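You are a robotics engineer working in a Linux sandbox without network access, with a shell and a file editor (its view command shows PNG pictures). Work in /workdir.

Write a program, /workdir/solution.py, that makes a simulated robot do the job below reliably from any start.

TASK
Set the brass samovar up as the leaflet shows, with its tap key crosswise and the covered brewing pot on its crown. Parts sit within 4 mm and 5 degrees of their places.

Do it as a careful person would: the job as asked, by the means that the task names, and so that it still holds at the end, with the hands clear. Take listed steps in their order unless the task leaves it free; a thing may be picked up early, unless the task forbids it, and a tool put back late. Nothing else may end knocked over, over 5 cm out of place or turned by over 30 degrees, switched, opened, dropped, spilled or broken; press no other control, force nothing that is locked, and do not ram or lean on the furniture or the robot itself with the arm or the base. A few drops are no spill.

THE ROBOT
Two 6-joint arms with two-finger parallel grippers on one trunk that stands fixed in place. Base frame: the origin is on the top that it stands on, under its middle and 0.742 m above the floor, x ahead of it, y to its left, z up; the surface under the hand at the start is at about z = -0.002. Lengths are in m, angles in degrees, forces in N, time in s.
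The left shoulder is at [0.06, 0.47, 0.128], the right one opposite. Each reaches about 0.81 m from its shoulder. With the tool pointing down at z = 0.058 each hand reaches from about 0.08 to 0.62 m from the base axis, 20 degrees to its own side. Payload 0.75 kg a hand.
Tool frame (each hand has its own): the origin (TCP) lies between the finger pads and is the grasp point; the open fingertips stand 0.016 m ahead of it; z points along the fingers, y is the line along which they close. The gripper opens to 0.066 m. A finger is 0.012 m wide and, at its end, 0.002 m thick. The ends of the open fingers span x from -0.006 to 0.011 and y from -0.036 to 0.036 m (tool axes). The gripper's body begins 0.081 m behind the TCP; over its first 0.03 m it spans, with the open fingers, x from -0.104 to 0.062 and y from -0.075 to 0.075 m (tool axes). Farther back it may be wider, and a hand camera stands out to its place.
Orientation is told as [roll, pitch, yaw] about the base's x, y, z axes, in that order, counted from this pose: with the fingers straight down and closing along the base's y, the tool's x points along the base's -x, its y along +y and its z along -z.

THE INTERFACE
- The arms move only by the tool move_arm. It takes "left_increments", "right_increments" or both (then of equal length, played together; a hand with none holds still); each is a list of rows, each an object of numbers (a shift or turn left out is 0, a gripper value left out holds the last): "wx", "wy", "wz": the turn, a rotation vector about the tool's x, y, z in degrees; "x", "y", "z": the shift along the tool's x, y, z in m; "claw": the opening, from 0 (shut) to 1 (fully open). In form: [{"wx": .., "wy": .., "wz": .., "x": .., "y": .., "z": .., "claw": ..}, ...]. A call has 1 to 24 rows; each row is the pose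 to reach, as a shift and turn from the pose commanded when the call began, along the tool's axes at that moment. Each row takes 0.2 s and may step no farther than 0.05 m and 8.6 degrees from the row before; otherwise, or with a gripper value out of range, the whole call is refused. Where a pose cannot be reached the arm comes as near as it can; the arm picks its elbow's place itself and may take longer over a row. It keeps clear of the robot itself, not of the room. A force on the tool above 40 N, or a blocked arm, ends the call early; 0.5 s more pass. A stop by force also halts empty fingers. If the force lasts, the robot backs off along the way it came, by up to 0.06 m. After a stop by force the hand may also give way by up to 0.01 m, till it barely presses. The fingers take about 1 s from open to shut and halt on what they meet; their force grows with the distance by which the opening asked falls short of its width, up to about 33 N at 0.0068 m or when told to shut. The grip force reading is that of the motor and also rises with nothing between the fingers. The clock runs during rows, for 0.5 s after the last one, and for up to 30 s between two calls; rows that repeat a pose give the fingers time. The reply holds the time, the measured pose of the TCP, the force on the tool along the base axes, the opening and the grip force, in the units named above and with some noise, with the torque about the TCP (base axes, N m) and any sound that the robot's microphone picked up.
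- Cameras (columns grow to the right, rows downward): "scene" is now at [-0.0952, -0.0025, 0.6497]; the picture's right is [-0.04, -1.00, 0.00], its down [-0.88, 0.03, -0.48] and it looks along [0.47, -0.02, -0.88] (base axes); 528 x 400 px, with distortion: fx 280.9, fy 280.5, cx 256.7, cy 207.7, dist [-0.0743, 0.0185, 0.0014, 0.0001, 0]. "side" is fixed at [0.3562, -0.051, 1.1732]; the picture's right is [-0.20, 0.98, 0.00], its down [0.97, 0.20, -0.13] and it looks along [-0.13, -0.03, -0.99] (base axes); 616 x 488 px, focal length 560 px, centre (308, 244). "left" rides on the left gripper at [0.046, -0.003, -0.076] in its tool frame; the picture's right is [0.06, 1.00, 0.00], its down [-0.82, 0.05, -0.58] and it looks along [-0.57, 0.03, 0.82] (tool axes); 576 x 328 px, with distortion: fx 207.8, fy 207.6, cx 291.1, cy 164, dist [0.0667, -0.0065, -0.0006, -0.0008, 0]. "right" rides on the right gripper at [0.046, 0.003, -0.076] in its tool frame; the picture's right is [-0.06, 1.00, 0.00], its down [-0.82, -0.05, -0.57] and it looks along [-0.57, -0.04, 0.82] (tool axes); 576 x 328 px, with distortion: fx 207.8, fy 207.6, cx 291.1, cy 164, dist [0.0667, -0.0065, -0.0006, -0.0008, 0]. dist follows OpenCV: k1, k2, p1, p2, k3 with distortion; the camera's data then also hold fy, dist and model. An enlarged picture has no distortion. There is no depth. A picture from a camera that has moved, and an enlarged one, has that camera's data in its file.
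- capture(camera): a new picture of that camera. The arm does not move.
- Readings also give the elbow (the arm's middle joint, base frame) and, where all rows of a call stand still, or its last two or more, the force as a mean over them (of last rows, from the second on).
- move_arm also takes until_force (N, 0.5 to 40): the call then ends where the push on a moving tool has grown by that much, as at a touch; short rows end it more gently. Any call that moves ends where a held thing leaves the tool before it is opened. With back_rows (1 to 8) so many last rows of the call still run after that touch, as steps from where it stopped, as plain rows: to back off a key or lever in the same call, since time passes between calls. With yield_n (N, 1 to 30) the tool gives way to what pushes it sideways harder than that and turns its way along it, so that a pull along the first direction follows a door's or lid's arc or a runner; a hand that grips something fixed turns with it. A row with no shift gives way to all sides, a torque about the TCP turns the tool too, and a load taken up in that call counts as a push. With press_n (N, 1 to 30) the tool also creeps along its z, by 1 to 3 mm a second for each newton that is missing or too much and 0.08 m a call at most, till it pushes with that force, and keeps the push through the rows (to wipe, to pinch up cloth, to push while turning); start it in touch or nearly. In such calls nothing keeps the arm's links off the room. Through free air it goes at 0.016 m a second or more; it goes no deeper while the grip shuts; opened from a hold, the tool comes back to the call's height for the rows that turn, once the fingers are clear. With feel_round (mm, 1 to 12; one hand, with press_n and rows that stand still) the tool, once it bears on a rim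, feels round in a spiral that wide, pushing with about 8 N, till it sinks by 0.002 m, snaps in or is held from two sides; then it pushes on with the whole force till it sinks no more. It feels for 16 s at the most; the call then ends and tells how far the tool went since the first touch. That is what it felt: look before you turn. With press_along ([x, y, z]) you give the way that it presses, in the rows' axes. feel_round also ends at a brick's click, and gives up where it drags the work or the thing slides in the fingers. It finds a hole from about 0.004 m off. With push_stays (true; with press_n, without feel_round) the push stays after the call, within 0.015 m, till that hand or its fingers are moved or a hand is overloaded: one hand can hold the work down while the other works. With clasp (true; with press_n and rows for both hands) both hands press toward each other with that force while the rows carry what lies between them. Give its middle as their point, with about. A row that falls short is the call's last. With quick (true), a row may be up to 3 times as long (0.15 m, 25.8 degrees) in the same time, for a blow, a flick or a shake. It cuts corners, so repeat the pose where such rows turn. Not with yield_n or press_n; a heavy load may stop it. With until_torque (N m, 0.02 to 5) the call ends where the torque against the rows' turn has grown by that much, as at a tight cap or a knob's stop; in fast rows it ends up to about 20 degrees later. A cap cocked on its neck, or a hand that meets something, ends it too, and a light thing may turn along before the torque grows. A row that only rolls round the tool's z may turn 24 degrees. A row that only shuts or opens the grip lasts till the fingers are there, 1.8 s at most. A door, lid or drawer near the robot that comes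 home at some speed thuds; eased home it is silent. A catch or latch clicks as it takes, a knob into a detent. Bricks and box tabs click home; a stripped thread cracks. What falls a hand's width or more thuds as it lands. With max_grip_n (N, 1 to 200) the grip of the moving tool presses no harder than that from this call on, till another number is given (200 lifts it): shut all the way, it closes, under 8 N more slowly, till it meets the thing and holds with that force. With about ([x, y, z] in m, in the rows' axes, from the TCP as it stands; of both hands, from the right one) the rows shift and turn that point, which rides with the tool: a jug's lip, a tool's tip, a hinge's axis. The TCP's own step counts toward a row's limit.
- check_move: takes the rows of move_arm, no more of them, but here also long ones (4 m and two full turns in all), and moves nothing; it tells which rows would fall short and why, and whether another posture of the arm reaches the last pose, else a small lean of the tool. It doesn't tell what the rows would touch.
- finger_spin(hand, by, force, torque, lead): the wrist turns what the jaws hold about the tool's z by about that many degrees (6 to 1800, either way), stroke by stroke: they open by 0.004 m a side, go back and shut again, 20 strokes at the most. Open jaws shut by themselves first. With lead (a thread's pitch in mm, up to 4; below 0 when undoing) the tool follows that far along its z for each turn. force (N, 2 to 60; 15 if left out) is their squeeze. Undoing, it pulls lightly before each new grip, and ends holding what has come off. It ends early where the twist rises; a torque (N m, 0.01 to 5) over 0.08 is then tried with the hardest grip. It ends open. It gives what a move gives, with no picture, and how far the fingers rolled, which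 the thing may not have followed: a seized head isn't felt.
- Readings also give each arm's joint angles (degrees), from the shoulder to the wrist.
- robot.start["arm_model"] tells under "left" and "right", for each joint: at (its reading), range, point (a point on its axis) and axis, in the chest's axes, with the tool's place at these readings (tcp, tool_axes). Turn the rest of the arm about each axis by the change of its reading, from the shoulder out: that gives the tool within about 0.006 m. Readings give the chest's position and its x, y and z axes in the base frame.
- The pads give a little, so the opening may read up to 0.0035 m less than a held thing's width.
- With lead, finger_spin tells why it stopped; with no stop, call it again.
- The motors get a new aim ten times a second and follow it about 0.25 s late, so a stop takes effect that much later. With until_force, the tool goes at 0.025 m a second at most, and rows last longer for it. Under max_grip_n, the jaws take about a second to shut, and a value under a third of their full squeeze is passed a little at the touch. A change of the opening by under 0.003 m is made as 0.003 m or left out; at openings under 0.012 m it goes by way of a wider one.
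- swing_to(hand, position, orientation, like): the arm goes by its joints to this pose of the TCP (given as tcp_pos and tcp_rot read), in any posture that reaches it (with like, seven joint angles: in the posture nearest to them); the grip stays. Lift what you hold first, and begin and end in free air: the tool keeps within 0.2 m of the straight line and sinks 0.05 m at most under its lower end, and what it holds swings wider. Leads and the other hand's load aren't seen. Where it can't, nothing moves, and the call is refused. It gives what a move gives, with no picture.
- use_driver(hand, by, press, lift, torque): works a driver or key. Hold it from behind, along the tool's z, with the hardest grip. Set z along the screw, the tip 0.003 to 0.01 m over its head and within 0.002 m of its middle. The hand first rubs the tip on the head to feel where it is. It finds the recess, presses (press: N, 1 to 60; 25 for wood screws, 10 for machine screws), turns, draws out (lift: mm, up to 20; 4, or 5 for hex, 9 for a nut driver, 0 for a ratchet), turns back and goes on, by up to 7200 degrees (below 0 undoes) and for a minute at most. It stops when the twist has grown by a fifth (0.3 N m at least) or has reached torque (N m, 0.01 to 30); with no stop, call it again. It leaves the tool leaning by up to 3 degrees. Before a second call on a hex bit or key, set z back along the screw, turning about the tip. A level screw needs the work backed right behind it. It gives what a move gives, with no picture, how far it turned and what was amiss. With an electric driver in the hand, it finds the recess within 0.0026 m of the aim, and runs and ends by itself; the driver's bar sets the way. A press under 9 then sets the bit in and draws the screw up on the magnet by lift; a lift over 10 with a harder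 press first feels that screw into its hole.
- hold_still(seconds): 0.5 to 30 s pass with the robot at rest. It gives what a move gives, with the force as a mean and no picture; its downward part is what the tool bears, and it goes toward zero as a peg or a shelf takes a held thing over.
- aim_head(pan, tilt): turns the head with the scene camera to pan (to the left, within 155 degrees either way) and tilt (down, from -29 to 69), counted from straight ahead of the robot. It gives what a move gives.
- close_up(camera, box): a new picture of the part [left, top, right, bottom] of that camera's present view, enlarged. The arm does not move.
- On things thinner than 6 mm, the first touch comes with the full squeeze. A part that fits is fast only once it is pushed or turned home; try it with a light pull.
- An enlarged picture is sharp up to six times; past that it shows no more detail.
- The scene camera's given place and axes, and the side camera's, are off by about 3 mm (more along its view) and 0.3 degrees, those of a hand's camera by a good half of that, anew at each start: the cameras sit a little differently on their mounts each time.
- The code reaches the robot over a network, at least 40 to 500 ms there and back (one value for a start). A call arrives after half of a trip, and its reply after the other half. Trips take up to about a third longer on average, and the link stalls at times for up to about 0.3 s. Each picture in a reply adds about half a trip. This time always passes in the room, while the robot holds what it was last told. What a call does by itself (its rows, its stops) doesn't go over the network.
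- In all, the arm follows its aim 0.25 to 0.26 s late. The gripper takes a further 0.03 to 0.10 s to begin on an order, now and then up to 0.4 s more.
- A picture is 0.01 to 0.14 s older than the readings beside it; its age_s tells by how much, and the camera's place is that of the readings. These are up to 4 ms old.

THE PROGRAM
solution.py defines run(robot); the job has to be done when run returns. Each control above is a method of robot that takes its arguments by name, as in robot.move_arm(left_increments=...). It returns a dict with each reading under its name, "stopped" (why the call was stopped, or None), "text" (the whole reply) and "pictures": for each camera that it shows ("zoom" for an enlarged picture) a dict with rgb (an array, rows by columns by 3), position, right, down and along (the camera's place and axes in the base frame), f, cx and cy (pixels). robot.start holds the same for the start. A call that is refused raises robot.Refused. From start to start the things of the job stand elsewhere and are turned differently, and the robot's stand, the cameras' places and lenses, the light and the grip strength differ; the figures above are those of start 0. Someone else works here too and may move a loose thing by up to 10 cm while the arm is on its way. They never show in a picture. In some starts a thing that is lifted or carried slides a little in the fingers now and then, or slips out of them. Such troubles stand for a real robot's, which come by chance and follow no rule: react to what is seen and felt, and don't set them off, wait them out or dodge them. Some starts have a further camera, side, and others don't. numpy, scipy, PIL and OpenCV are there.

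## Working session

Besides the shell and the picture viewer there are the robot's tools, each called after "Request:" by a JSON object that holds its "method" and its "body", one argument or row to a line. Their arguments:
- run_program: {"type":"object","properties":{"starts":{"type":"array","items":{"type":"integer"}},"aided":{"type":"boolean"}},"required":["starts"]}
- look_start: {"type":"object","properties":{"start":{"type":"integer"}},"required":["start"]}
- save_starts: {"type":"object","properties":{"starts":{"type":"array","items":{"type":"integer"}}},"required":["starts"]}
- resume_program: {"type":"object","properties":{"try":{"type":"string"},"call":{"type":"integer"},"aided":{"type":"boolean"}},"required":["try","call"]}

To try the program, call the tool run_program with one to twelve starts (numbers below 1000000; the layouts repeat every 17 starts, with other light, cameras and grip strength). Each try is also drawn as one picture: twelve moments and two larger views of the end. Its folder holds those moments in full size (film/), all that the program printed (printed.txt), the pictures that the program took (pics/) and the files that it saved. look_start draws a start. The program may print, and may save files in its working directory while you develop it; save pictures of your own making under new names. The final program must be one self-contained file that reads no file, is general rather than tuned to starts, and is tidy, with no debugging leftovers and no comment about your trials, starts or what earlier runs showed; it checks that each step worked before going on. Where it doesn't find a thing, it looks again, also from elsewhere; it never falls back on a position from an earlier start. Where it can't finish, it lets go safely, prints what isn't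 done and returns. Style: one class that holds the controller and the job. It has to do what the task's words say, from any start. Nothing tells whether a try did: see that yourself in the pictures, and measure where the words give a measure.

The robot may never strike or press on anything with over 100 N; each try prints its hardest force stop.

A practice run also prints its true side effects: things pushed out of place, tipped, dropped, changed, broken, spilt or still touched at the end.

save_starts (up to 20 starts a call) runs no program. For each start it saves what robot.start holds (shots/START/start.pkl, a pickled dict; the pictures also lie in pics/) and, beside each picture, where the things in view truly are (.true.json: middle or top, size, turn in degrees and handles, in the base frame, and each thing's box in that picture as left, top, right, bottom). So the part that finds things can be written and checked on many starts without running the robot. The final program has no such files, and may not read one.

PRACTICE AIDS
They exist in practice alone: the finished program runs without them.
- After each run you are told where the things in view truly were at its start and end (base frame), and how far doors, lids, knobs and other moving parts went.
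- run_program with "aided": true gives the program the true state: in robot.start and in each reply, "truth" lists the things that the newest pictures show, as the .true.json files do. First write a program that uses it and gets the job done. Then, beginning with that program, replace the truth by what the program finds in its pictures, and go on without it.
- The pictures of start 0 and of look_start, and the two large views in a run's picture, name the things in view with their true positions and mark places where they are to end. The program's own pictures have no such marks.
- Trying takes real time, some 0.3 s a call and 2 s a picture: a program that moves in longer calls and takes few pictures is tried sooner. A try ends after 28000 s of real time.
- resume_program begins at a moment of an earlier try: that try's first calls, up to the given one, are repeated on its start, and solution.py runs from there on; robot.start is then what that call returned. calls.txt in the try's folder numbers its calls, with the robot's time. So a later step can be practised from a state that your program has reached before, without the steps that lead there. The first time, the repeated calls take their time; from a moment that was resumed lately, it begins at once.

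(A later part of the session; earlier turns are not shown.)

```bash
cd /workdir && sed -n 420,800p solution.py
```

```text
        found.T, found.size = nudged(found.T, step), found.size + step[6]
        world, pixels, normals = shown_lines(view, form, found.T, found.size)
        if len(world) < 20:
            return SimpleNamespace(T=T, size=size, match=0.0, lines=0, information=np.zeros((7, 7)), pull=np.zeros(7))
        offset, clear = find_edges(view, pixels, normals, r)
        p, lever = carry(inverse(view.T), world), world - found.T[:3, 3]
        n = normals * view.f / p[:, 2:]
        slope = np.c_[n, -(n * p[:, :2]).sum(1) / p[:, 2]] @ view.T[:3, :3].T
        J = np.c_[slope, np.cross(lever, slope), (slope * lever).sum(1) / found.size]
        variance = 0.5 ** 2 + (0.2 * MM * view.f[0] / p[:, 2]) ** 2
        weight = clear / (1 + (offset / (0.4 * r)) ** 2) ** 2 / variance * min(0.25, 40 / len(world))
        found.information, found.pull = J.T @ (J * weight[:, None]), J.T @ (offset * weight)
        back = np.r_[gap(T, found.T), size - found.size]
        step = np.linalg.solve(found.information + stiffness, found.pull + stiffness @ back)
    found.match, found.lines = float((np.minimum(2 * clear, 1) * np.exp(-(offset / 1.6) ** 4)).mean()), len(world)
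    return found


def support(view, form, T, size):
    """By how many the shape's lines that lie on an edge outnumber those that do not."""
    _, pixels, normals = shown_lines(view, form, T, size, most=3000)
    if not len(pixels):
        return 0.0
    offset, clear = find_edges(view, pixels, normals, 4)
    return float((np.minimum(3 * clear, 1) * np.exp(-(offset / 3) ** 2) - 0.35).sum())


def warmth(log):
    return log[..., 0] - log[..., 2]


def surface(view, pixels):
    """Whether the patch that those pixels span is free of edges, and whether it has the colour of wood."""
    patch = cv2.fillConvexPoly(np.zeros(view.log.shape[:2], np.uint8), cv2.convexHull(np.int32(pixels)), 1) > 0
    smooth = cv2.GaussianBlur(view.log, (0, 0), 1.2)
    steepness = np.sqrt(sum(np.square(slope).sum(2) for slope in np.gradient(smooth, axis=(0, 1))))
    return (steepness[patch] > 0.025).sum() < 20, np.median(warmth(smooth[patch])) - view.cast > 0.25


def likeness_maps(view, level):
    """How well each pixel of the view, halved level / 2 times, suits an edge in eight directions and four colours."""
    if level not in view.maps:
        rgb = cv2.resize(view.rgb, None, fx=2 ** (-level / 2), fy=2 ** (-level / 2), interpolation=cv2.INTER_AREA)
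        log = np.log(cv2.GaussianBlur(rgb.astype(np.float32), (0, 0), 0.6) + 20)
        gx, gy = (cv2.Sobel(log, cv2.CV_32F, *order, scale=0.125) for order in ((1, 0), (0, 1)))
        xx, yy, xy = (gx * gx).sum(2), (gy * gy).sum(2), (gx * gy).sum(2)
        energy, twice = np.hypot(xx - yy, 2 * xy), np.arctan2(2 * xy, xx - yy)
        clear = energy / (energy + 0.03 ** 2 + 0.3 * cv2.dilate(energy, np.ones((3, 3))))
        maps = []
        for k in range(8):
            fits = cv2.GaussianBlur(clear * np.exp(4 * (np.cos(twice - k * np.pi / 4) - 1)), (0, 0), 0.7)
            fits = (fits + cv2.dilate(fits, np.ones((3, 3)))) / 2
            maps.append(fits - 0.5 * cv2.blur(fits, (15, 15)))
        warm, light = warmth(log) - view.cast, log.mean(2) - np.percentile(log.mean(2), 60)
        colours = [(warm - 0.25) / 0.4, np.minimum((0.4 - abs(warm)) / 0.2, (light + 0.5) / 0.6),
                   (-0.05 - warm) / 0.3, np.minimum(-light / 0.6, (0.6 - warm) / 0.3)]
        view.maps[level] = np.float32(maps + [np.clip(colour, 0, 1) for colour in colours])
        if view.mask is not None:
            view.maps[level] *= cv2.resize(view.mask, warm.shape[::-1])
    return view.maps[level]


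def slide(maps, layers, pixels, reach):
    """The mean of maps[layer] over the pixels, for each shift of all of them by up to reach."""
    total = np.zeros((2 * reach + 1, 2 * reach + 1), np.float32)
    for layer, (x, y) in zip(layers.tolist(), (np.round(pixels).astype(int) - reach).tolist()):
        x0, y0 = max(x, 0), max(y, 0)
        part = maps[layer, y0:max(y + 2 * reach + 1, 0), x0:max(x + 2 * reach + 1, 0)]
        total[y0 - y:y0 - y + part.shape[0], x0 - x:x0 - x + part.shape[1]] += part
    return total / max(len(pixels), 1)


def best_shift(view, form, T, size, within, radius=50):
    """Slides the shape's lines and colours over the view, reduced till the shape's radius is that many pixels.

    Gives the best score and the pose that goes with that shift.
    """
    depth = carry(inverse(view.T) @ T, form.middle * size * MM)[2]
    _, pixels, normals = shown_lines(view, form, T, size, most=300)
    if depth < 0.03 or len(pixels) < 15:
        return 0.0, T
    level = int(np.clip(round(2 * np.log2(form.radius * size * MM * view.f[0] / depth / radius)), 0, 8))
    maps, k = likeness_maps(view, level), 2 ** (-level / 2)
    reach = int(np.clip(within * k * view.f[0] / depth, 2, 120))
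    layers = np.round(np.arctan2(normals[:, 1], normals[:, 0]) * 8 / np.pi).astype(int) % 8
    scores = slide(maps, layers, (pixels + 0.5) * k - 0.5, reach).clip(0)
    pixels, colours = shown_skin(view, form, T, size, most=150)
    tints = [slide(maps, 8 + colours[colours == c], (pixels[colours == c] + 0.5) * k - 0.5, reach)
             for c in range(OTHER) if (colours == c).sum() >= 3]
    scores *= np.prod(0.1 + 0.9 * np.array(tints), axis=0) ** (1 / len(tints)) if tints else 0.1
    row, column = np.unravel_index(scores.argmax(), scores.shape)
    shift = view.T[:3, :2] @ ((np.array([column, row]) - reach) / (k * view.f)) * depth
    return float(scores.max()), nudged(T, np.r_[shift, 0, 0, 0])


def widest(covariance):
    return np.sqrt(np.linalg.eigvalsh(covariance).max())


def fits(view, form, T, size, doubt):
    """Fits of the shape begun from T, and from the likeliest other poses that the doubt allows."""
    turning = widest(doubt[3:6, 3:6])
    within = 3 * widest(doubt[:3, :3]) + turning * form.radius * MM + 0.004
    ray = unit(T[:3, 3] - view.T[:3, 3])
    count = int(min(6 * turning / DEG + 500 * np.sqrt(doubt[6, 6]), 48))
    loosest = doubt[:, 3:6] @ np.linalg.eigh(doubt[3:6, 3:6])[1][:, -1] / turning
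    steps = np.random.default_rng(0).multivariate_normal(np.zeros(7), doubt, count)
    steps[:, :3] = np.outer(steps[:, :3] @ ray, ray)
    starts = []
    for step in (np.zeros(7), *steps, *np.outer(np.linspace(-2.5, 2.5, count // 2), loosest)):
        start = nudged(T, step)
        starts.append((*best_shift(view, form, start, size + step[6], within), size + step[6]))
    starts = sorted(starts, key=lambda start: -start[0])[:1 + count // 12]
    found = [fit(view, form, start, scale, 2 * doubt) for _, start, scale in [(0, T, size), *starts]]
    for option in found:
        option.match *= min(option.lines / (0.6 * max(other.lines + 1 for other in found)), 1)
    return found


def masked(view, screens, height):
    """The view, blank wherever the screens hide the level at that height."""
    pixels = np.stack(np.meshgrid(*[np.linspace(3, n - 4, n // 5) for n in view.size]), -1)
    rays = np.c_[((pixels - view.c) / view.f).reshape(-1, 2), np.ones(pixels[..., 0].size)] @ view.T[:3, :3].T
    points = view.T[:3, 3] + rays * (view.T[2, 3] - height) / np.maximum(-rays[:, 2:], 0.05)
    mask = np.isin(np.arange(len(points)), unscreened(view, points, screens)).reshape(pixels.shape[:2])
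    return SimpleNamespace(**dict(vars(view), screens=[], maps={}, mask=np.float32(mask)))


# ---------------------------------------------------------------- arms

TOOL_DOWN = np.diag([-1.0, 1, -1])
FRICTION = np.array([0.29, 0.46, 0.48, 0.14, 0.11, 0.22]) * DEG
SOFTNESS = np.array([0, 1.35, 1.35, 7, 7, 0]) * DEG


def about(axis, angles):
    """Turns about the y (1) or z (2) axis for an array of angles."""
    i, j = (2, 0) if axis == 1 else (0, 1)
    R = np.zeros(np.shape(angles) + (3, 3))
    R[..., axis, axis] = 1
    R[..., i, i] = R[..., j, j] = np.cos(angles)
    R[..., j, i] = np.sin(angles)
    R[..., i, j] = -np.sin(angles)
    return R


def make_arm(hand, start):
    """The arm's measures. Its six joint angles q are counted so that both arms follow the same formulas."""
    model, moving = start["arm_model"][hand], [0, 1, 3, 4, 5, 6]
    points = np.array(model["point"])
    sign = np.sign(model["axis"][0][2]) ** np.array([1, 0, 0, 1, 0, 1])
    limits = np.sort(np.array(model["range"])[moving] * sign[:, None], axis=1)
    upper = about(2, -model["at"][0] * sign[0] * DEG) @ (points[3] - points[1])
    return SimpleNamespace(
        low=np.maximum(limits[:, 0] + 8, [-150, -55, 28, -140, 14, -170]) * DEG,
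        high=np.minimum(limits[:, 1] - 5, [150, 90, 150, 140, 130, 170]) * DEG, slack=np.zeros(6),
        shoulder=points[1] + np.round(start["chest position"], 3), upper=np.linalg.norm(upper),
        crook=np.arctan2(upper[0], upper[2]) - model["at"][1] * DEG, fore=np.linalg.norm(points[5] - points[3]),
        tool=np.linalg.norm(model["tcp"] - points[5]))


def links(arm, q):
    """The poses of the upper arm, the forearm and the tool for joint angles q (one row or many)."""
    q = np.asarray(q, float)
    upper, fore, tool = np.tile(np.eye(4), (3,) + q.shape[:-1] + (1, 1))
    upper[..., :3, :3], upper[..., :3, 3] = about(2, q[..., 0]) @ about(1, q[..., 1]), arm.shoulder
    fore[..., :3, :3] = upper[..., :3, :3] @ about(1, q[..., 2])
    fore[..., :3, 3] = arm.shoulder + arm.upper * upper[..., :3, :3] @ about(1, arm.crook)[:, 2]
    tool[..., :3, :3] = fore[..., :3, :3] @ about(2, q[..., 3]) @ about(1, q[..., 4]) @ about(2, q[..., 5])
    tool[..., :3, 3] = fore[..., :3, 3] + arm.fore * fore[..., :3, 2] + arm.tool * tool[..., :3, 2]
    return upper, fore, tool


def tool_pose(arm, q):
    return links(arm, q)[2]


def joints_for(arm, T):
    """Joint angles for the tool poses T with the elbow up and the wrist bent down; NaN where out of reach."""
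    v = T[..., :3, 3] - arm.tool * T[..., :3, 2] - arm.shoulder
    out, length = np.hypot(v[..., 0], v[..., 1]), np.linalg.norm(v, axis=-1)
    with np.errstate(invalid="ignore"):
        at_shoulder = np.arccos((arm.upper ** 2 + length ** 2 - arm.fore ** 2) / (2 * arm.upper * length))
        at_wrist = np.arccos((arm.fore ** 2 + length ** 2 - arm.upper ** 2) / (2 * arm.fore * length))
    waist, lean = np.arctan2(v[..., 1], v[..., 0]), np.arctan2(out, v[..., 2])
    shoulder, fore = lean - at_shoulder - arm.crook, lean + at_wrist
    W = np.swapaxes(about(2, waist) @ about(1, fore), -1, -2) @ T[..., :3, :3]
    return np.stack([waist, shoulder, fore - shoulder, np.arctan2(W[..., 1, 2], W[..., 0, 2]),
                     np.arccos(np.clip(W[..., 2, 2], -1, 1)), np.arctan2(W[..., 2, 1], -W[..., 2, 0])], axis=-1)


def lag(arm, q, slack):
    """How far the command must lead the joints: they sag under the arm's weight and trail by their friction."""
    _, fore, tool = links(arm, q + 1e-3 * np.eye(7, 6))
    energy = 0.8 * fore[:, 2, 3] + 1.3 * tool[:, 2, 3] - 0.92 * arm.tool * tool[:, 2, 2]
    return SOFTNESS * (energy[:6] - energy[6]) / 1e-3 + FRICTION * slack


def strain(arm, q):
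    """A cost that grows as the joints near their limits, and is infinite beyond them."""
    room = np.nan_to_num(np.minimum(q - arm.low, arm.high - q), nan=-1.0)
    cost = (np.maximum(1 - room / (np.array([20, 15, 20, 70, 20, 20]) * DEG), 0) ** 2).sum(-1)
    return np.where((room > 0).all(-1), 2 * cost, np.inf)


def between(arm, a, b, length, turn_by):
    """Joint angles from a on to b, in steps that move the tool by no more than that length and that turn."""
    poses = tool_pose(arm, np.linspace(a, b, 9))
    steps = np.array([gap(A, B) for A, B in zip(poses[1:], poses)])
    count = 8 * (np.linalg.norm(steps.reshape(-1, 2, 3), axis=2) / (length, turn_by)).max()
    return np.linspace(a, b, int(count) + 2)[1:]


def raised(T, height):
    return pose(None, height * Z) @ T


def backed(T, length):
    return T @ pose(None, -length * Z)


def tilted(facing, tilt):
    """The tool's turn with the fingers tilted from straight down towards that heading."""
    return about(2, facing) @ about(1, -np.asarray(tilt)) @ TOOL_DOWN


# ---------------------------------------------------------------- the parts

HANDS = ("left", "right")
HEADINGS, TILTS = np.arange(0, 360, 15) * DEG, np.arange(-170, 181, 10) * DEG
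PAD = np.array([3.3, 0, 10]) * MM
OPEN = 66
STAND_OFF = 0.07
HOVER = 0.04
PRESS = 0.009

# In the leaflet's order, in mm at the nominal size. seat: the part's place in the samovar's frame. on: what guides
# it there. follows: by what share it goes with that guide's play. entry: how far above its seat the guide begins.
# slack: how far off its seat it is left. turns: in how many ways it fits. lies: tilts in which it may be laid down.
# grips: the height at which it is held and its width there. The key has one for its plate's faces, one for its
# plate's edges and one for its stem. The pot and the cover have a second one, for a hand that comes from below.
PARTS = dict(
    key=SimpleNamespace(seat=(0, -108, 68), on="samovar", entry=22, slack=3, turns=2, lies=[101],
                        grips=[(43, 5), (43, 30), (13, 11)]),
    lid=SimpleNamespace(seat=(0, 0, 173), on="samovar", entry=36, slack=3, turns=2, lies=[], grips=[(29, 53)]),
    crown=SimpleNamespace(seat=(0, 0, 208), on="samovar", entry=18, slack=3, turns=24, lies=[84], grips=[(15, 52)]),
    pot=SimpleNamespace(seat=(0, 0, 243), on="crown", follows=0.3, entry=7, slack=2, turns=1, lies=[123, -123],
                        grips=[(62.5, 49), (1, 48)]),
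    cover=SimpleNamespace(seat=(0, 0, 302), on="pot", follows=0.6, entry=7, slack=3, turns=24, lies=[55],
                          grips=[(23, 15), (8.5, 51)]))
THINGS = ("samovar", "leaflet", "lid", "pot", "crown", "cover", "key", "peg")
BOARD = 0.009
PATCHES = np.array(list(product((0.1, 0.44), (0, 0.38, -0.38), [0])))


def spread(shift, turn_by, upright=False):
    """Expected errors of a pose in mm and degrees; an upright thing keeps its height and does not tilt."""
    return np.r_[[shift * MM] * 3, [turn_by * DEG] * 3] * ([1, 1, 0, 0, 0, 1] if upright else 1)


def crowding(clearance):
    return (0.006 / clearance) ** 2 + 0.01 / clearance if clearance > 0.0025 else np.inf


@lru_cache(None)
def grasps(name, size):
    """The part's grasps by heading and tilt: the tool's poses in its frame, the openings in mm, and costs.

    The fingers keep clear of the part, but in the shallow grip on the pot's foot their tips may touch its belly.
    The lid's collar and the pot's rim have twelve sides, and are best held by their flats.
    """
    grips, (facing, tilt) = np.array(PARTS[name].grips) * size, np.meshgrid(HEADINGS, TILTS, indexing="ij")
    by_heading = np.select([abs(np.cos(facing)) > 0.99, abs(np.sin(facing)) > 0.99], [0, 1], 2)
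    heights, widths = grips.T[:, by_heading if name == "key" else -1 * (abs(tilt) > 95 * DEG)]
    poses = np.tile(np.eye(4), (*tilt.shape, 1, 1))
    poses[..., :3, :3] = tilted(facing, tilt)
    poses[..., :3, 3] = heights[..., None] * MM * Z - poses[..., :3, :3] @ PAD
    openings, low = np.minimum(widths + 17, OPEN).astype(int), heights < heights.max()
    shallow = low & (name == "pot")
    on_corners = (np.cos(12 * facing) > 0) & (name in ("lid", "pot"))
    costs, points = (widths > grips[0, 1]) + 2 * low + 0.7 * on_corners, corners_of(SHAPES[name], np.eye(4), size)
    for grasp in np.ndindex(costs.shape):
        hand = hand_shape(openings[grasp])
        gaps = [distance(hand, backed(poses[grasp], back), points, 0.02) for back in (0, 0.012, 0.025)]
        costs[grasp] += 0.4 * crowding(min(gaps) + 0.005 * shallow[grasp])
    return SimpleNamespace(poses=poses, openings=openings, costs=costs, low=low, shallow=shallow)


def grasp_poses(name, T, size):
    """The tool's poses at the grasps of the part at T, raised where the fingertips would touch what it rests on."""
    options = grasps(name, round(size, 2))
    poses = T @ options.poses
    up = poses[..., 2, :3]
    lowest = up @ [3.3, 0, 15.5] - 4.7 * abs(up[..., 0]) - options.openings / 2 * abs(up[..., 1])
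    tips = poses[..., 2, 3] + lowest * MM
    poses[..., 2, 3] += np.clip(corners_of(SHAPES[name], T, size)[:, 2].min() + 0.001 - tips, 0, 0.0035)
    return poses


@lru_cache(None)
def wrapping(name, size):
    """A full-size block around the part."""
    directions = unit([d for d in product((-1, 0, 1), repeat=3) if any(d)])
    hull = SHAPES[name].hull * size
    return SimpleNamespace(blocks=[np.c_[directions, -(hull @ directions.T).max(0)]], hull=hull[::10],
                           middle=SHAPES[name].middle * size, radius=SHAPES[name].radius * size)


def resting(name, R, spot, size):
    """The thing's pose when it is turned by R and has its middle above that spot of the table."""
    form = SHAPES[name]
    middle, lowest = R @ form.middle, (form.hull @ R[2]).min()
    if name == "samovar":
        lowest = 0
    return pose(R, spot - np.array([middle[0], middle[1], lowest]) * size * MM)


def turns_of(angles):
    """The turns for triples of a heading, a tilt, and a roll about the thing's own axis, in degrees."""
    return Rotation.from_euler("ZXZ", list(angles), degrees=True).as_matrix()


@lru_cache(None)
def attitudes(name):
    """The turns in which the thing may rest on a level top. At a tilt of 74 degrees the key is on its plate's edge."""
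    around = range(0, 360, 30)
    rests = dict(samovar={0: range(0, 360, 20)}, leaflet={0: range(-130, -49, 8)}, lid={0: range(0, 180, 20)},
                 key={0: range(0, 180, 20), 74: around, 101: range(0, 360, 12)}, crown={0: [0], 84: around, 180: [0]},
                 pot={0: range(0, 360, 20), 55: around, 90: around, 125: around, 180: [0]}, peg={0: [0]},
                 cover={0: [0], 25: range(0, 360, 45), 135: around})
    return turns_of((yaw, tilt, 90 * (tilt == 74)) for tilt, yaws in rests[name].items() for yaw in yaws)


def sightings(view, name, size, spots, turns, within, radius):
    """Poses in which the view may show the thing resting near those spots, with their scores, the likeliest first."""
    form, eye, found = SHAPES[name], view.T[:3, 3], []
    for spot, R in product(spots, turns):
        T = resting(name, R, spot, size)
        share = inside(view, project(view, corners_of(form, T, size)[::20])).mean()
        if share > 0.4:
            score, S = best_shift(view, form, T, size, within, radius)
            ray = carry(S, form.middle * size * MM) - eye
            found.append((score * share, nudged(S, np.r_[ray * (T[2, 3] - S[2, 3]) / min(ray[2], -1e-3), 0, 0, 0])))
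    return sorted(found, key=lambda sighting: -sighting[0])


def leanings(view, name, size, spot, within):
    """Sightings of a part that may lean in any way, as after a fall."""
    turns = turns_of(product(range(0, 360, 24), range(30, 180, 20), range(0, 360 // PARTS[name].turns, 45)))
    rough, doubt = sightings(view, name, size, [spot], turns, within, 30), np.diag(np.r_[spread(10, 10), 0.005] ** 2)
    found = [fit(view, SHAPES[name], T, size, doubt) for _, T in rough[:60]]
    return [(option.match, option.T) for option in sorted(found, key=lambda option: -option.match)]


def distinct(found):
    """The poses of the four likeliest sightings that differ in their turns."""
    poses = []
    for _, T in found:
        if len(poses) < 4 and all(np.linalg.norm(gap(T, other)[3:]) > 35 * DEG for other in poses):
            poses.append(T)
    return poses


def square(middle, half, count=2):
    """A level grid of points that reaches so far from the middle."""
    return middle + np.array(list(product(np.linspace(-half, half, count), np.linspace(-half, half, count), [0])))


# ---------------------------------------------------------------- the job

# The estimate holds six numbers for each of these: the error of a pose, or the offsets of an arm's joints.
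CAMERAS = ("scene", "side", *HANDS)
SLOTS = {name: slice(6 * i, 6 * i + 6) for i, name in enumerate(
    [*THINGS, "fingers", *[camera + " camera" for camera in CAMERAS], *[hand + " arm" for hand in HANDS]])}
SIZE = 6 * len(SLOTS)
JOINT_ERRORS = np.array([0.8, 0.7, 0.7, 2.5, 2.5, 2.5]) * DEG
JOINT_DRIFT = np.array([0.04, 0.05, 0.05, 0.15, 0.15, 0.15]) * DEG


class SamovarJob:
    """Sets the samovar up. A step that goes wrong raises RuntimeError, and is begun anew from what is then seen."""
```

```bash
cd /workdir && sed -n 800,1230p solution.py
```

```text
    """Sets the samovar up. A step that goes wrong raises RuntimeError, and is begun anew from what is then seen."""

    def __init__(self, robot):
        self.robot, self.reading, self.q = robot, {}, {}
        self.arms = {hand: make_arm(hand, robot.start) for hand in HANDS}
        self.anchors, self.holders, self.ways_out = {}, {}, {}
        self.lenses, self.mounts, self.casts, self.kept_views = {}, {}, {}, {}
        self.misgivings = {name: np.zeros((len(HANDS), len(HEADINGS), len(TILTS))) for name in PARTS}
        self.seatings = dict.fromkeys(PARTS, 0)
        self.missing = {name: [] for name in THINGS}
        errors = np.zeros(SIZE + 1)
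        errors[SIZE], errors[SLOTS["samovar"]][2] = 0.05, 0.005
        for camera in CAMERAS:
            errors[SLOTS[camera + " camera"]] = spread(2, 0.2) if camera in HANDS else spread(4, 0.35)
        for hand in HANDS:
            errors[SLOTS[hand + " arm"]] = JOINT_ERRORS
        self.state, self.covariance = np.zeros(SIZE + 1), np.diag(errors ** 2)
        self.take_in(robot.start)

    # ------------------------------------------------------------ what is known

    def take_in(self, reply):
        self.reading.update(reply)
        for hand, arm in self.arms.items():
            R = Rotation.from_euler("xyz", self.reading[hand + "_tcp_rot"], degrees=True).as_matrix() @ TOOL_DOWN
            q = joints_for(arm, pose(R, self.reading[hand + "_tcp_pos"]))
            moved = abs(q - self.q.get(hand, q)).max()
            self.widen(hand + " arm", JOINT_DRIFT * np.sqrt(min(moved / 0.3, 1)))
            self.q[hand] = q
        for camera, picture in (reply.get("pictures") or {}).items():
            if camera in CAMERAS:
                self.lenses[camera] = lens(picture)
                self.mounts[camera] = self.mounted(camera, self.lenses[camera].T)
        return reply

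    def mounted(self, camera, T):
        return inverse(tool_pose(self.arms[camera], self.q[camera])) @ T if camera in HANDS else T

    def widen(self, slot, errors):
        self.covariance[SLOTS[slot], SLOTS[slot]] += np.diag(np.square(errors))

    def where(self, name, state=None):
        """The true pose of a hand's tool or of a thing, as far as it is known."""
        state = self.state if state is None else state
        if name in HANDS:
            return tool_pose(self.arms[name], self.q[name] + state[SLOTS[name + " arm"]])
        T = nudged(self.anchors[name], state[SLOTS[name]])
        return self.where(self.holders[name], state) @ T if self.holders[name] else T

    def eye(self, camera, state=None):
        state = self.state if state is None else state
        T = self.mounts[camera] @ nudged(np.eye(4), state[SLOTS[camera + " camera"]])
        return self.where(camera, state) @ T if camera in HANDS else T

    def size(self, name="samovar"):
        return 1.0 if name in ("leaflet", "fingers") else 1 + self.state[SIZE]

    def corners(self, name):
        return corners_of(SHAPES[name], self.where(name), self.size(name))

    def middle(self, name):
        return carry(self.where(name), SHAPES[name].middle * self.size(name) * MM)

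    def table(self):
        return self.where("samovar")[2, 3] if "samovar" in self.anchors else -0.003

    def suppose(self, name, T, errors, holder=None):
        """Takes the thing to be at T within those errors, and to move with its holder from now on."""
        if name != "samovar":
            self.covariance[SLOTS[name]] = self.covariance[:, SLOTS[name]] = 0
        self.anchors[name], self.holders[name] = inverse(self.where(holder)) @ T if holder else T, holder
        self.state[SLOTS[name]] = 0
        self.widen(name, errors)

    def held(self, hand):
        return next((name for name in PARTS if self.holders.get(name) == hand), None)

    def opening(self, hand):
        return round(self.reading[hand + "_grip_width"] / MM)

    def place(self, name):
        """The pose in which the part belongs on the samovar."""
        return self.where("samovar") @ pose(None, np.array(PARTS[name].seat) * self.size() * MM)

    def seat(self, name):
        """The part's place, shifted some way towards the part that guides it, for that has play of its own."""
        part, T = PARTS[name], self.place(name)
        if self.holders.get(part.on) != "samovar":
            return T
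        below = self.where(part.on) @ pose(None, (part.seat[2] - PARTS[part.on].seat[2]) * self.size() * MM * Z)
        return nudged(T, np.r_[below[:3, 3] - T[:3, 3], turn_of(swing(T[:3, 2], below[:3, 2]))] * part.follows)

    def misfit(self, name):
        """How far the part is from its place, as a length and an angle."""
        part, T = PARTS[name], inverse(self.place(name)) @ self.where(name)
        twist = wrap(heading(T[:3, 0]), 2 * np.pi / part.turns) if part.turns < 3 else 0
        return np.linalg.norm(T[:3, 3]), np.hypot(angle(T[:3, 2], Z), twist)

    def bodies(self, hand, q=None, opening=None):
        """The arm's shapes with their poses, at its present or at other true joint angles."""
        q = self.q[hand] + self.state[SLOTS[hand + " arm"]] if q is None else q
        forms = SHAPES["upper_arm"], SHAPES["forearm"], hand_shape(self.opening(hand) if opening is None else opening)
        return list(zip(forms, links(self.arms[hand], q)))

    def screens(self, hands=HANDS, without=()):
        """All that is known to stand in the room, each as (shape, pose, size)."""
        return ([(SHAPES["stand"], np.eye(4), 1.0)] + [(*body, 1.0) for hand in hands for body in self.bodies(hand)]
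                + [(SHAPES[name], self.where(name), self.size(name)) for name in self.anchors if name not in without])

    # ------------------------------------------------------------ seeing

    def posed(self, view, camera):
        view.camera, view.T, view.screens = camera, self.eye(camera), self.screens()
        view.cast = self.casts.get(camera, 0.0)
        return view

    def turn_head(self, point):
        """Turns the head to the point, if the scene camera rides on it and has the point near its picture's rim."""
        view = self.posed(self.lenses["scene"], "scene")
        if "head pan, tilt" in self.reading and not inside(view, project(view, point), margin=0.15 * view.size[1]):
            ray = point - view.T[:3, 3]
            tilt = np.arctan2(-ray[2], np.hypot(*ray[:2]))
            self.take_in(self.robot.aim_head(pan=heading(ray) / DEG, tilt=float(np.clip(tilt / DEG, 0, 68))))
            self.take_in(self.robot.capture(camera="scene"))
            self.widen("scene camera", spread(0.3, 0.05))

    def picture(self, camera, points):
        """A new picture of the points, enlarged as far as they allow."""
        frame = box_around(self.posed(self.lenses[camera], camera), points)
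        view = make_view(self.take_in(self.robot.close_up(camera=camera, box=frame))["pictures"]["zoom"])
        self.mounts[camera] = self.mounted(camera, view.T)
        return self.posed(view, camera)

    def doubt(self, camera, name):
        """How the thing's pose and size, as that camera sees them, go with the estimate, and their covariance."""
        eye, T, radius = self.eye(camera), self.where(name), SHAPES[name].radius
        slopes = np.zeros((7, SIZE + 1))
        slopes[6, SIZE] = name not in ("leaflet", "fingers")
        for i in np.flatnonzero(np.diag(self.covariance)[:SIZE]):
            state = self.state + 1e-4 * (np.arange(SIZE + 1) == i)
            slopes[:6, i] = gap(eye @ inverse(self.eye(camera, state)) @ self.where(name, state), T) / 1e-4
        flaw = 2 if name in ("leaflet", "peg") else 0.25
        flaws = np.r_[spread(flaw, flaw / radius / DEG), 0.8 * flaw / radius]
        return slopes, slopes @ self.covariance @ slopes.T + np.diag(flaws ** 2)

    def best_fit(self, view, name):
        """The fit of the thing in the view that suits both the picture and the estimate best."""
        T, size = self.where(name), self.size(name)
        slopes, doubt = self.doubt(view.camera, name)
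        options = fits(view, SHAPES[name], T, size, doubt)
        least = np.interp(widest(doubt[:3, :3]), (0.002, 0.006), (0.55, 0.65))
        for found in options:
            noise = np.linalg.inv(found.information + np.diag(np.r_[spread(50, 60), 0.5] ** -2))
            found.surprise = np.r_[gap(found.T, T), found.size - size] + noise @ found.pull
            found.slopes, found.weights = slopes, np.linalg.inv(doubt + noise)
            found.odd = found.surprise @ found.weights @ found.surprise
            found.sound = found.odd < 30 and found.match > least
        return max(options, key=lambda found: found.match - 0.002 * min(found.odd, 50))

    def loosen(self, name, camera):
        """Allows for a knock to the thing, for its pivoting in the fingers, and for a near arm's giving way."""
        holder = self.holders[name]
        self.widen(name, spread(4, 5) if holder in HANDS else spread(8, 12, upright=name not in PARTS))
        if holder in HANDS:
            pivot = np.r_[np.cross(Y, self.anchors[name][:3, 3] - PAD), Y] * 25 * DEG
            self.covariance[SLOTS[name], SLOTS[name]] += np.outer(pivot, pivot)
        for hand in set(HANDS) & ({camera} ^ {holder}):
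            if np.linalg.norm(self.where(hand)[:3, 3] - self.middle(name)) < 0.25:
                self.widen(hand + " arm", JOINT_ERRORS / 4)

    def observe(self, view, name, widely=False):
        """Fits the thing in the view where it is supposed to be, or else farther about, and takes that in.

        Gives how well it shows: above zero if it does, zero if that is unclear, and below zero if it is not there.
        """
        view = self.posed(view, view.camera)
        if name == "fingers":
            view.screens = []
        best = self.best_fit(view, name)
        if widely and not (best.sound and best.match > 0.78):
            covariance = self.covariance.copy()
            self.loosen(name, view.camera)
            moved = self.best_fit(view, name)
            better = moved.match > best.match + 0.1 and moved.match * moved.lines > best.match * best.lines
            if moved.sound and moved.match > 0.68 and (better or best.odd >= 30):
                best = moved
            else:
                self.covariance = covariance
        if not best.sound:
            return min(best.match - 0.4, 0.0)
        gain = self.covariance @ best.slopes.T @ best.weights
        self.state += gain @ best.surprise
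        self.covariance -= gain @ best.slopes @ self.covariance
        self.covariance = (self.covariance + self.covariance.T) / 2
        return best.match

    def check_turn(self, name, views):
        """Corrects a thing's turn by its tap, knobs, spout or handles, for its round lines fit at any turn."""
        if name not in ("samovar", "lid", "pot") or not views:
            return
        T, period = self.where(name), np.pi if name == "lid" else 2 * np.pi
        views, turns = [self.posed(view, view.camera) for view in views], wrap(np.arange(0, period, 3 * DEG), period)

        @lru_cache(None)
        def score(a):
            return sum(support(view, SHAPES[name], T @ pose(about(2, a)), self.size()) for view in views)

        if name in self.missing or score(0) < max(map(score, turns[5::11])) + 15:
            best = max(turns, key=score)
            if score(best) > max(map(score, turns[[0, 1, -1]])) + (3 if name in self.missing else 15):
                errors = spread(2, 3, upright=name not in PARTS)
                self.suppose(name, T @ pose(about(2, best)), errors, self.holders[name])
                for view in views:
                    self.observe(view, name)

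    def share_in_view(self, view, name):
        """The share of the thing's lines that show in the view."""
        thing = SHAPES[name], self.where(name), self.size(name)
        bare = SimpleNamespace(T=view.T, f=np.ones(2), c=np.full(2, 1e6), size=np.full(2, 2e6), screens=[])
        return len(shown_lines(view, *thing, most=300)[0]) / max(len(shown_lines(bare, *thing, most=300)[0]), 1)

    def viewers(self, name, first=None):
        """The cameras that have the thing in view, each with the share of it that shows, in the order of their use."""
        shares = {camera: self.share_in_view(self.posed(view, camera), name) for camera, view in self.lenses.items()}
        order = sorted(shares, key=lambda camera: 0.3 * (camera in HANDS) - shares[camera] - 2 * (camera == first))
        return {camera: shares[camera] for camera in order if shares[camera] > 0.2}

    def close_up(self, camera, name, *neighbours):
        """A picture of the thing with room for its doubt, and with what is near it of its neighbours."""
        middle, points = self.middle(name), self.corners(name)[::7]
        for others in map(self.corners, neighbours):
            points = np.vstack([points, others[np.linalg.norm(others - middle, axis=1) < 0.2][::7]])
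        margin = 0.012 + 2.5 * widest(self.doubt(camera, name)[1][:3, :3])
        return self.picture(camera, points + margin * unit(points - middle))

    def look(self, name, *neighbours, first=None, enough=1):
        """Looks at the thing and its neighbours with one camera after another, till enough have shown it.

        Gives the views that showed it, and those that should have done so but did not.
        """
        self.turn_head(self.middle(name))
        shown, missed = [], []
        for camera, share in self.viewers(name, first).items():
            if len(shown) < enough:
                view = self.close_up(camera, name, *neighbours)
                for other in reversed(neighbours):
                    if self.share_in_view(view, other) > (0.1 if other == "samovar" else 0.3):
                        self.observe(view, other)
                verdict = self.observe(view, name, widely=share > 0.4)
                if verdict > 0:
                    shown.append(view)
                elif verdict < 0 and share > 0.4:
                    missed.append(view)
        self.check_turn(name, shown)
        return shown, missed

    def calibrate(self):
        """Finds each hand camera's place against its own fingers, and each camera's colour cast from the table."""
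        spots = np.array(list(product(np.arange(0, 0.56, 0.03), np.arange(-0.45, 0.46, 0.03), [0])))
        for camera, picture in self.robot.start["pictures"].items():
            view = self.posed(make_view(picture), camera)
            columns, rows = project(view, spots[unscreened(view, spots, view.screens)]).astype(int).T
            colours = view.log[rows, columns] if len(rows) > 30 else view.log.reshape(-1, 3)
            light = colours.mean(1) >= np.percentile(colours.mean(1), 30)
            self.casts[camera] = np.percentile(warmth(colours[light]), 30)
            if camera in HANDS and self.opening(camera) >= OPEN - 1:
                self.suppose("fingers", self.where(camera), spread(0.2, 0.1), holder=camera)
                self.observe(view, "fingers")
                del self.anchors["fingers"]

    # ------------------------------------------------------------ moving

    def move(self, hand, rows, **options):
        self.kept_views.clear()
        reply = self.take_in(self.robot.move_arm(**{hand + "_increments": rows}, **options))
        if reply["stopped"]:
            raise RuntimeError(f"the {hand} arm was stopped ({reply['stopped']})")

    def grip(self, hand, opening):
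        self.move(hand, [{"claw": opening / OPEN}])

    def command(self, hand, commands):
        """Shifts the arm's command as from the first of these joint angles through all the others."""
        origin, *poses = tool_pose(self.arms[hand], commands)
        steps = [gap(inverse(origin) @ T, np.eye(4)) / [1, 1, 1, DEG, DEG, DEG] for T in poses]
        self.move(hand, [dict(zip(("x", "y", "z", "wx", "wy", "wz"), step.tolist())) for step in steps])

    def follow(self, hand, path, past_friction=True):
        """Runs the arm through these true joint angles."""
        arm, path = self.arms[hand], [q - self.state[SLOTS[hand + " arm"]] for q in path]
        while path:
            mark = self.q[hand]
            commands = [mark + lag(arm, mark, arm.slack)]
            while path and len(commands) < 20:
                q = path.pop(0)
                moving = (abs(q - mark) > 0.05 * DEG) & past_friction
                arm.slack, mark = np.where(moving, np.sign(q - mark), arm.slack), np.where(moving, q, mark)
                commands += list(between(arm, commands[-1], q + lag(arm, q, arm.slack), 0.047, 8 * DEG))
            self.command(hand, commands)

    def glide(self, hand, T, pace=0.012, past_friction=True):
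        """Moves the tool to T along a straight line, by about pace in a row."""
        arm, start = self.arms[hand], self.where(hand)
        step = gap(T, start)
        count = int(np.linalg.norm(step * [1, 1, 1, 0.17, 0.17, 0.17]) / pace) + 1
        path = joints_for(arm, np.array([nudged(start, step * (i + 1) / count) for i in range(count)]))
        reached = np.logical_and.accumulate(((path > arm.low - 6 * DEG) & (path < arm.high + 6 * DEG)).all(1))
        self.follow(hand, path[reached], past_friction)
        if not reached.all():
            raise RuntimeError(f"the {hand} arm cannot reach")

    def trim(self, hand, T, within):
        """Corrects the tool's place with the three big joints till it is that near to T, or twice that in height.

        If the tool does not follow, it has met something, and the push is taken back.
        """
        arm, lost = self.arms[hand], np.zeros(3)
        for _ in range(8):
            error, q = gap(T, self.where(hand))[:3], self.q[hand]
            if np.linalg.norm(error * [1, 1, 0.5]) < within:
                break
            places = tool_pose(arm, q + 1e-4 * np.eye(4, 6, -1))[:, :3, 3]
            step = np.r_[np.linalg.solve((places[1:] - places[0]).T / 1e-4, error), 0, 0, 0]
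            before, arm.slack = arm.slack, np.where(abs(step) > 0.04 * DEG, np.sign(step), arm.slack)
            self.command(hand, np.linspace(q, q + step + 0.7 * FRICTION * (arm.slack - before), 6))
            left = gap(T, self.where(hand))[:3]
            lost = (lost + left) * (np.linalg.norm(left - error) < 0.3 * np.linalg.norm(error))
            if np.linalg.norm(lost) > 0.007:
                self.glide(hand, pose(None, -lost) @ self.where(hand), past_friction=False)
                break

    def room(self, hand, without=()):
        """What this hand must keep clear of: points, and the corners of the space over the table."""
        others = [other for other in HANDS if other != hand]
        points = np.vstack([corners_of(*screen) for screen in self.screens(others, (self.held(hand), *without))])
        points = points[np.unique(np.round(points / 0.004), axis=0, return_index=True)[1]]
        floor = self.table() + 0.01 if "samovar" in self.anchors else 0.24
        return SimpleNamespace(points=points, low=np.array([-0.25, -0.7, floor]),
                               high=np.array([max(points[:, 0].max() + 0.02, 0.58), 0.7, 1.0]))

    def clearance(self, hand, q, opening, room, load=()):
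        """How near the arm comes to anything at these true joint angles; load holds shapes in the tool's frame."""
        upper, fore, (form, tool) = self.bodies(hand, q, opening)
        carried = [(form, tool)] + [(shape, tool @ T) for shape, T in load]
        own = np.vstack([corners_of(*upper), corners_of(*fore)[fore[0].hull[:, 2] < 200]])
        corners = np.vstack([corners_of(*body) for body in carried])
        corners[:len(form.hull), 2] += 0.018 * (form.hull[:, 2] > -20)
        return min(*[distance(*body, room.points) for body in (upper, fore, *carried)], distance(form, tool, own),
                   (corners - room.low).min(), (room.high - corners).min())

    def stations(self, hand, q):
        """Postures above this one, from which the arm may swing over to elsewhere."""
        arm, T = self.arms[hand], tool_pose(self.arms[hand], q)
        inward = -unit((T[:3, 3] - arm.shoulder) * [1, 1, 0])
        options = joints_for(arm, np.array([pose(None, up * Z + pull * inward) @ T for up, pull in
                                            product((0.06, 0.12, 0.19, 0.26, 0.33), (0, 0.07, 0.15))]))
        folded = np.array([[q[0] / DEG, -20, 85, 0, bend, 0] for bend in (60, 100)]) * DEG
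        return [q, *options[np.isfinite(strain(arm, options))], *folded]

    def route(self, hand, T):
        """A free way to T in three legs: up, over and down. It passes above the samovar's height where it can."""
        arm, room, name, opening = self.arms[hand], self.room(hand), self.held(hand), self.opening(hand)
        start, goal = self.q[hand] + self.state[SLOTS[hand + " arm"]], joints_for(arm, T)
        if not np.isfinite(goal).all():
            raise RuntimeError(f"the {hand} arm cannot reach")
        load = [(wrapping(name, round(self.size(), 2)), inverse(self.where(hand)) @ self.where(name))] if name else []
        least = min(0.015, *[self.clearance(hand, q, opening, room, load) - 0.002 for q in (start, goal)])
        centre = self.where("samovar")[:2, 3] if "samovar" in self.anchors else np.array([0.3, 0])
        near = np.linalg.norm(room.points[:, :2] - centre, axis=1) < 0.03
        height = max(0.24, room.points[near, 2].max(initial=0)) + 0.04 + (PARTS[name].grips[0][0] * MM if name else 0)
        ups, downs = self.stations(hand, start), self.stations(hand, goal)
        nodes = ups + downs

        @lru_cache(None)
        def length(a, b):
            p = tool_pose(arm, np.linspace(nodes[a], nodes[b], 12))[:, :3, 3]
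            low = np.clip((height - p[1:, 2]) / 0.05, 0, 1) * (np.linalg.norm(p[1:, :2] - centre, axis=1) < 0.33)
            steps, turning = np.diff(p, axis=0), abs(nodes[a] - nodes[b]).max()
            return (np.linalg.norm(steps, axis=1) + 4 * low * np.hypot(*steps.T[:2])).sum() + 0.05 * turning

        @lru_cache(None)
        def risk(a, b):
            total = 0.0
            for q in between(arm, nodes[a], nodes[b], 0.025, 8 * DEG) if a != b else ():
                free = self.clearance(hand, q, opening, room, load)
                if free < min(least, 0.005):
                    return np.inf
                total += 0.08 * max(1 - free / 0.05, 0) ** 2 + max(least - free, 0) / MM
            return total

        ways = [[(0, a), (a, b), (b, len(ups))] for a in range(len(ups)) for b in range(len(ups), len(nodes))]
        best, lowest = None, np.inf
        for cost, way in sorted((sum(length(*leg) for leg in way), way) for way in ways):
            for leg in way[::2] + way[1:2]:
                cost += risk(*leg) if cost < lowest else 0
            if cost < lowest:
                best, lowest = way, cost
        if best is None:
            raise RuntimeError(f"the {hand} arm finds no free way")
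        return [list(between(arm, nodes[a], nodes[b], 0.028, 6 * DEG)) if a != b else [] for a, b in best]

    def travel(self, hand, T, watched=()):
        """Takes the hand through free air to T. Before it goes down, it sees that the watched things have stayed."""
        up, over, down = self.route(hand, T)
        self.follow(hand, up + over)
        for name in watched if down else ():
            self.check(name)
        self.follow(hand, down)

    def park(self, *hands):
        """Puts the hands beside the work, with their cameras facing the middle of the table."""
        for hand in hands:
            side = np.sign(self.arms[hand].shoulder[1])
            T = pose(tilted(-side * 75 * DEG, 25 * DEG), (0.24, side * 0.43, 0.35))
            if np.linalg.norm(gap(T, self.where(hand)) * [1, 1, 1, 0.2, 0.2, 0.2]) > 0.04:
                self.travel(hand, T)
            if not self.held(hand) and self.opening(hand) < OPEN - 1:
                self.grip(hand, OPEN)

    def hover(self, hand, point):
        """Holds the hand's camera high over the point. Gives whether it can."""
        arm, room = self.arms[hand], self.room(hand)
        poses = np.array([pose(tilted(facing, tilt * DEG), point * [1, 1, 0]) @ pose(None, (0.05, 0, -0.37))
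                          for facing, tilt in product(HEADINGS, range(0, 41, 10))])
        postures = joints_for(arm, poses)
        costs = strain(arm, postures)
        for i in np.flatnonzero(costs < np.inf):
            costs[i] += crowding(self.clearance(hand, postures[i], OPEN, room) - 0.03)
        if min(costs) < np.inf:
            self.travel(hand, poses[np.argmin(costs)])
        return min(costs) < np.inf
```

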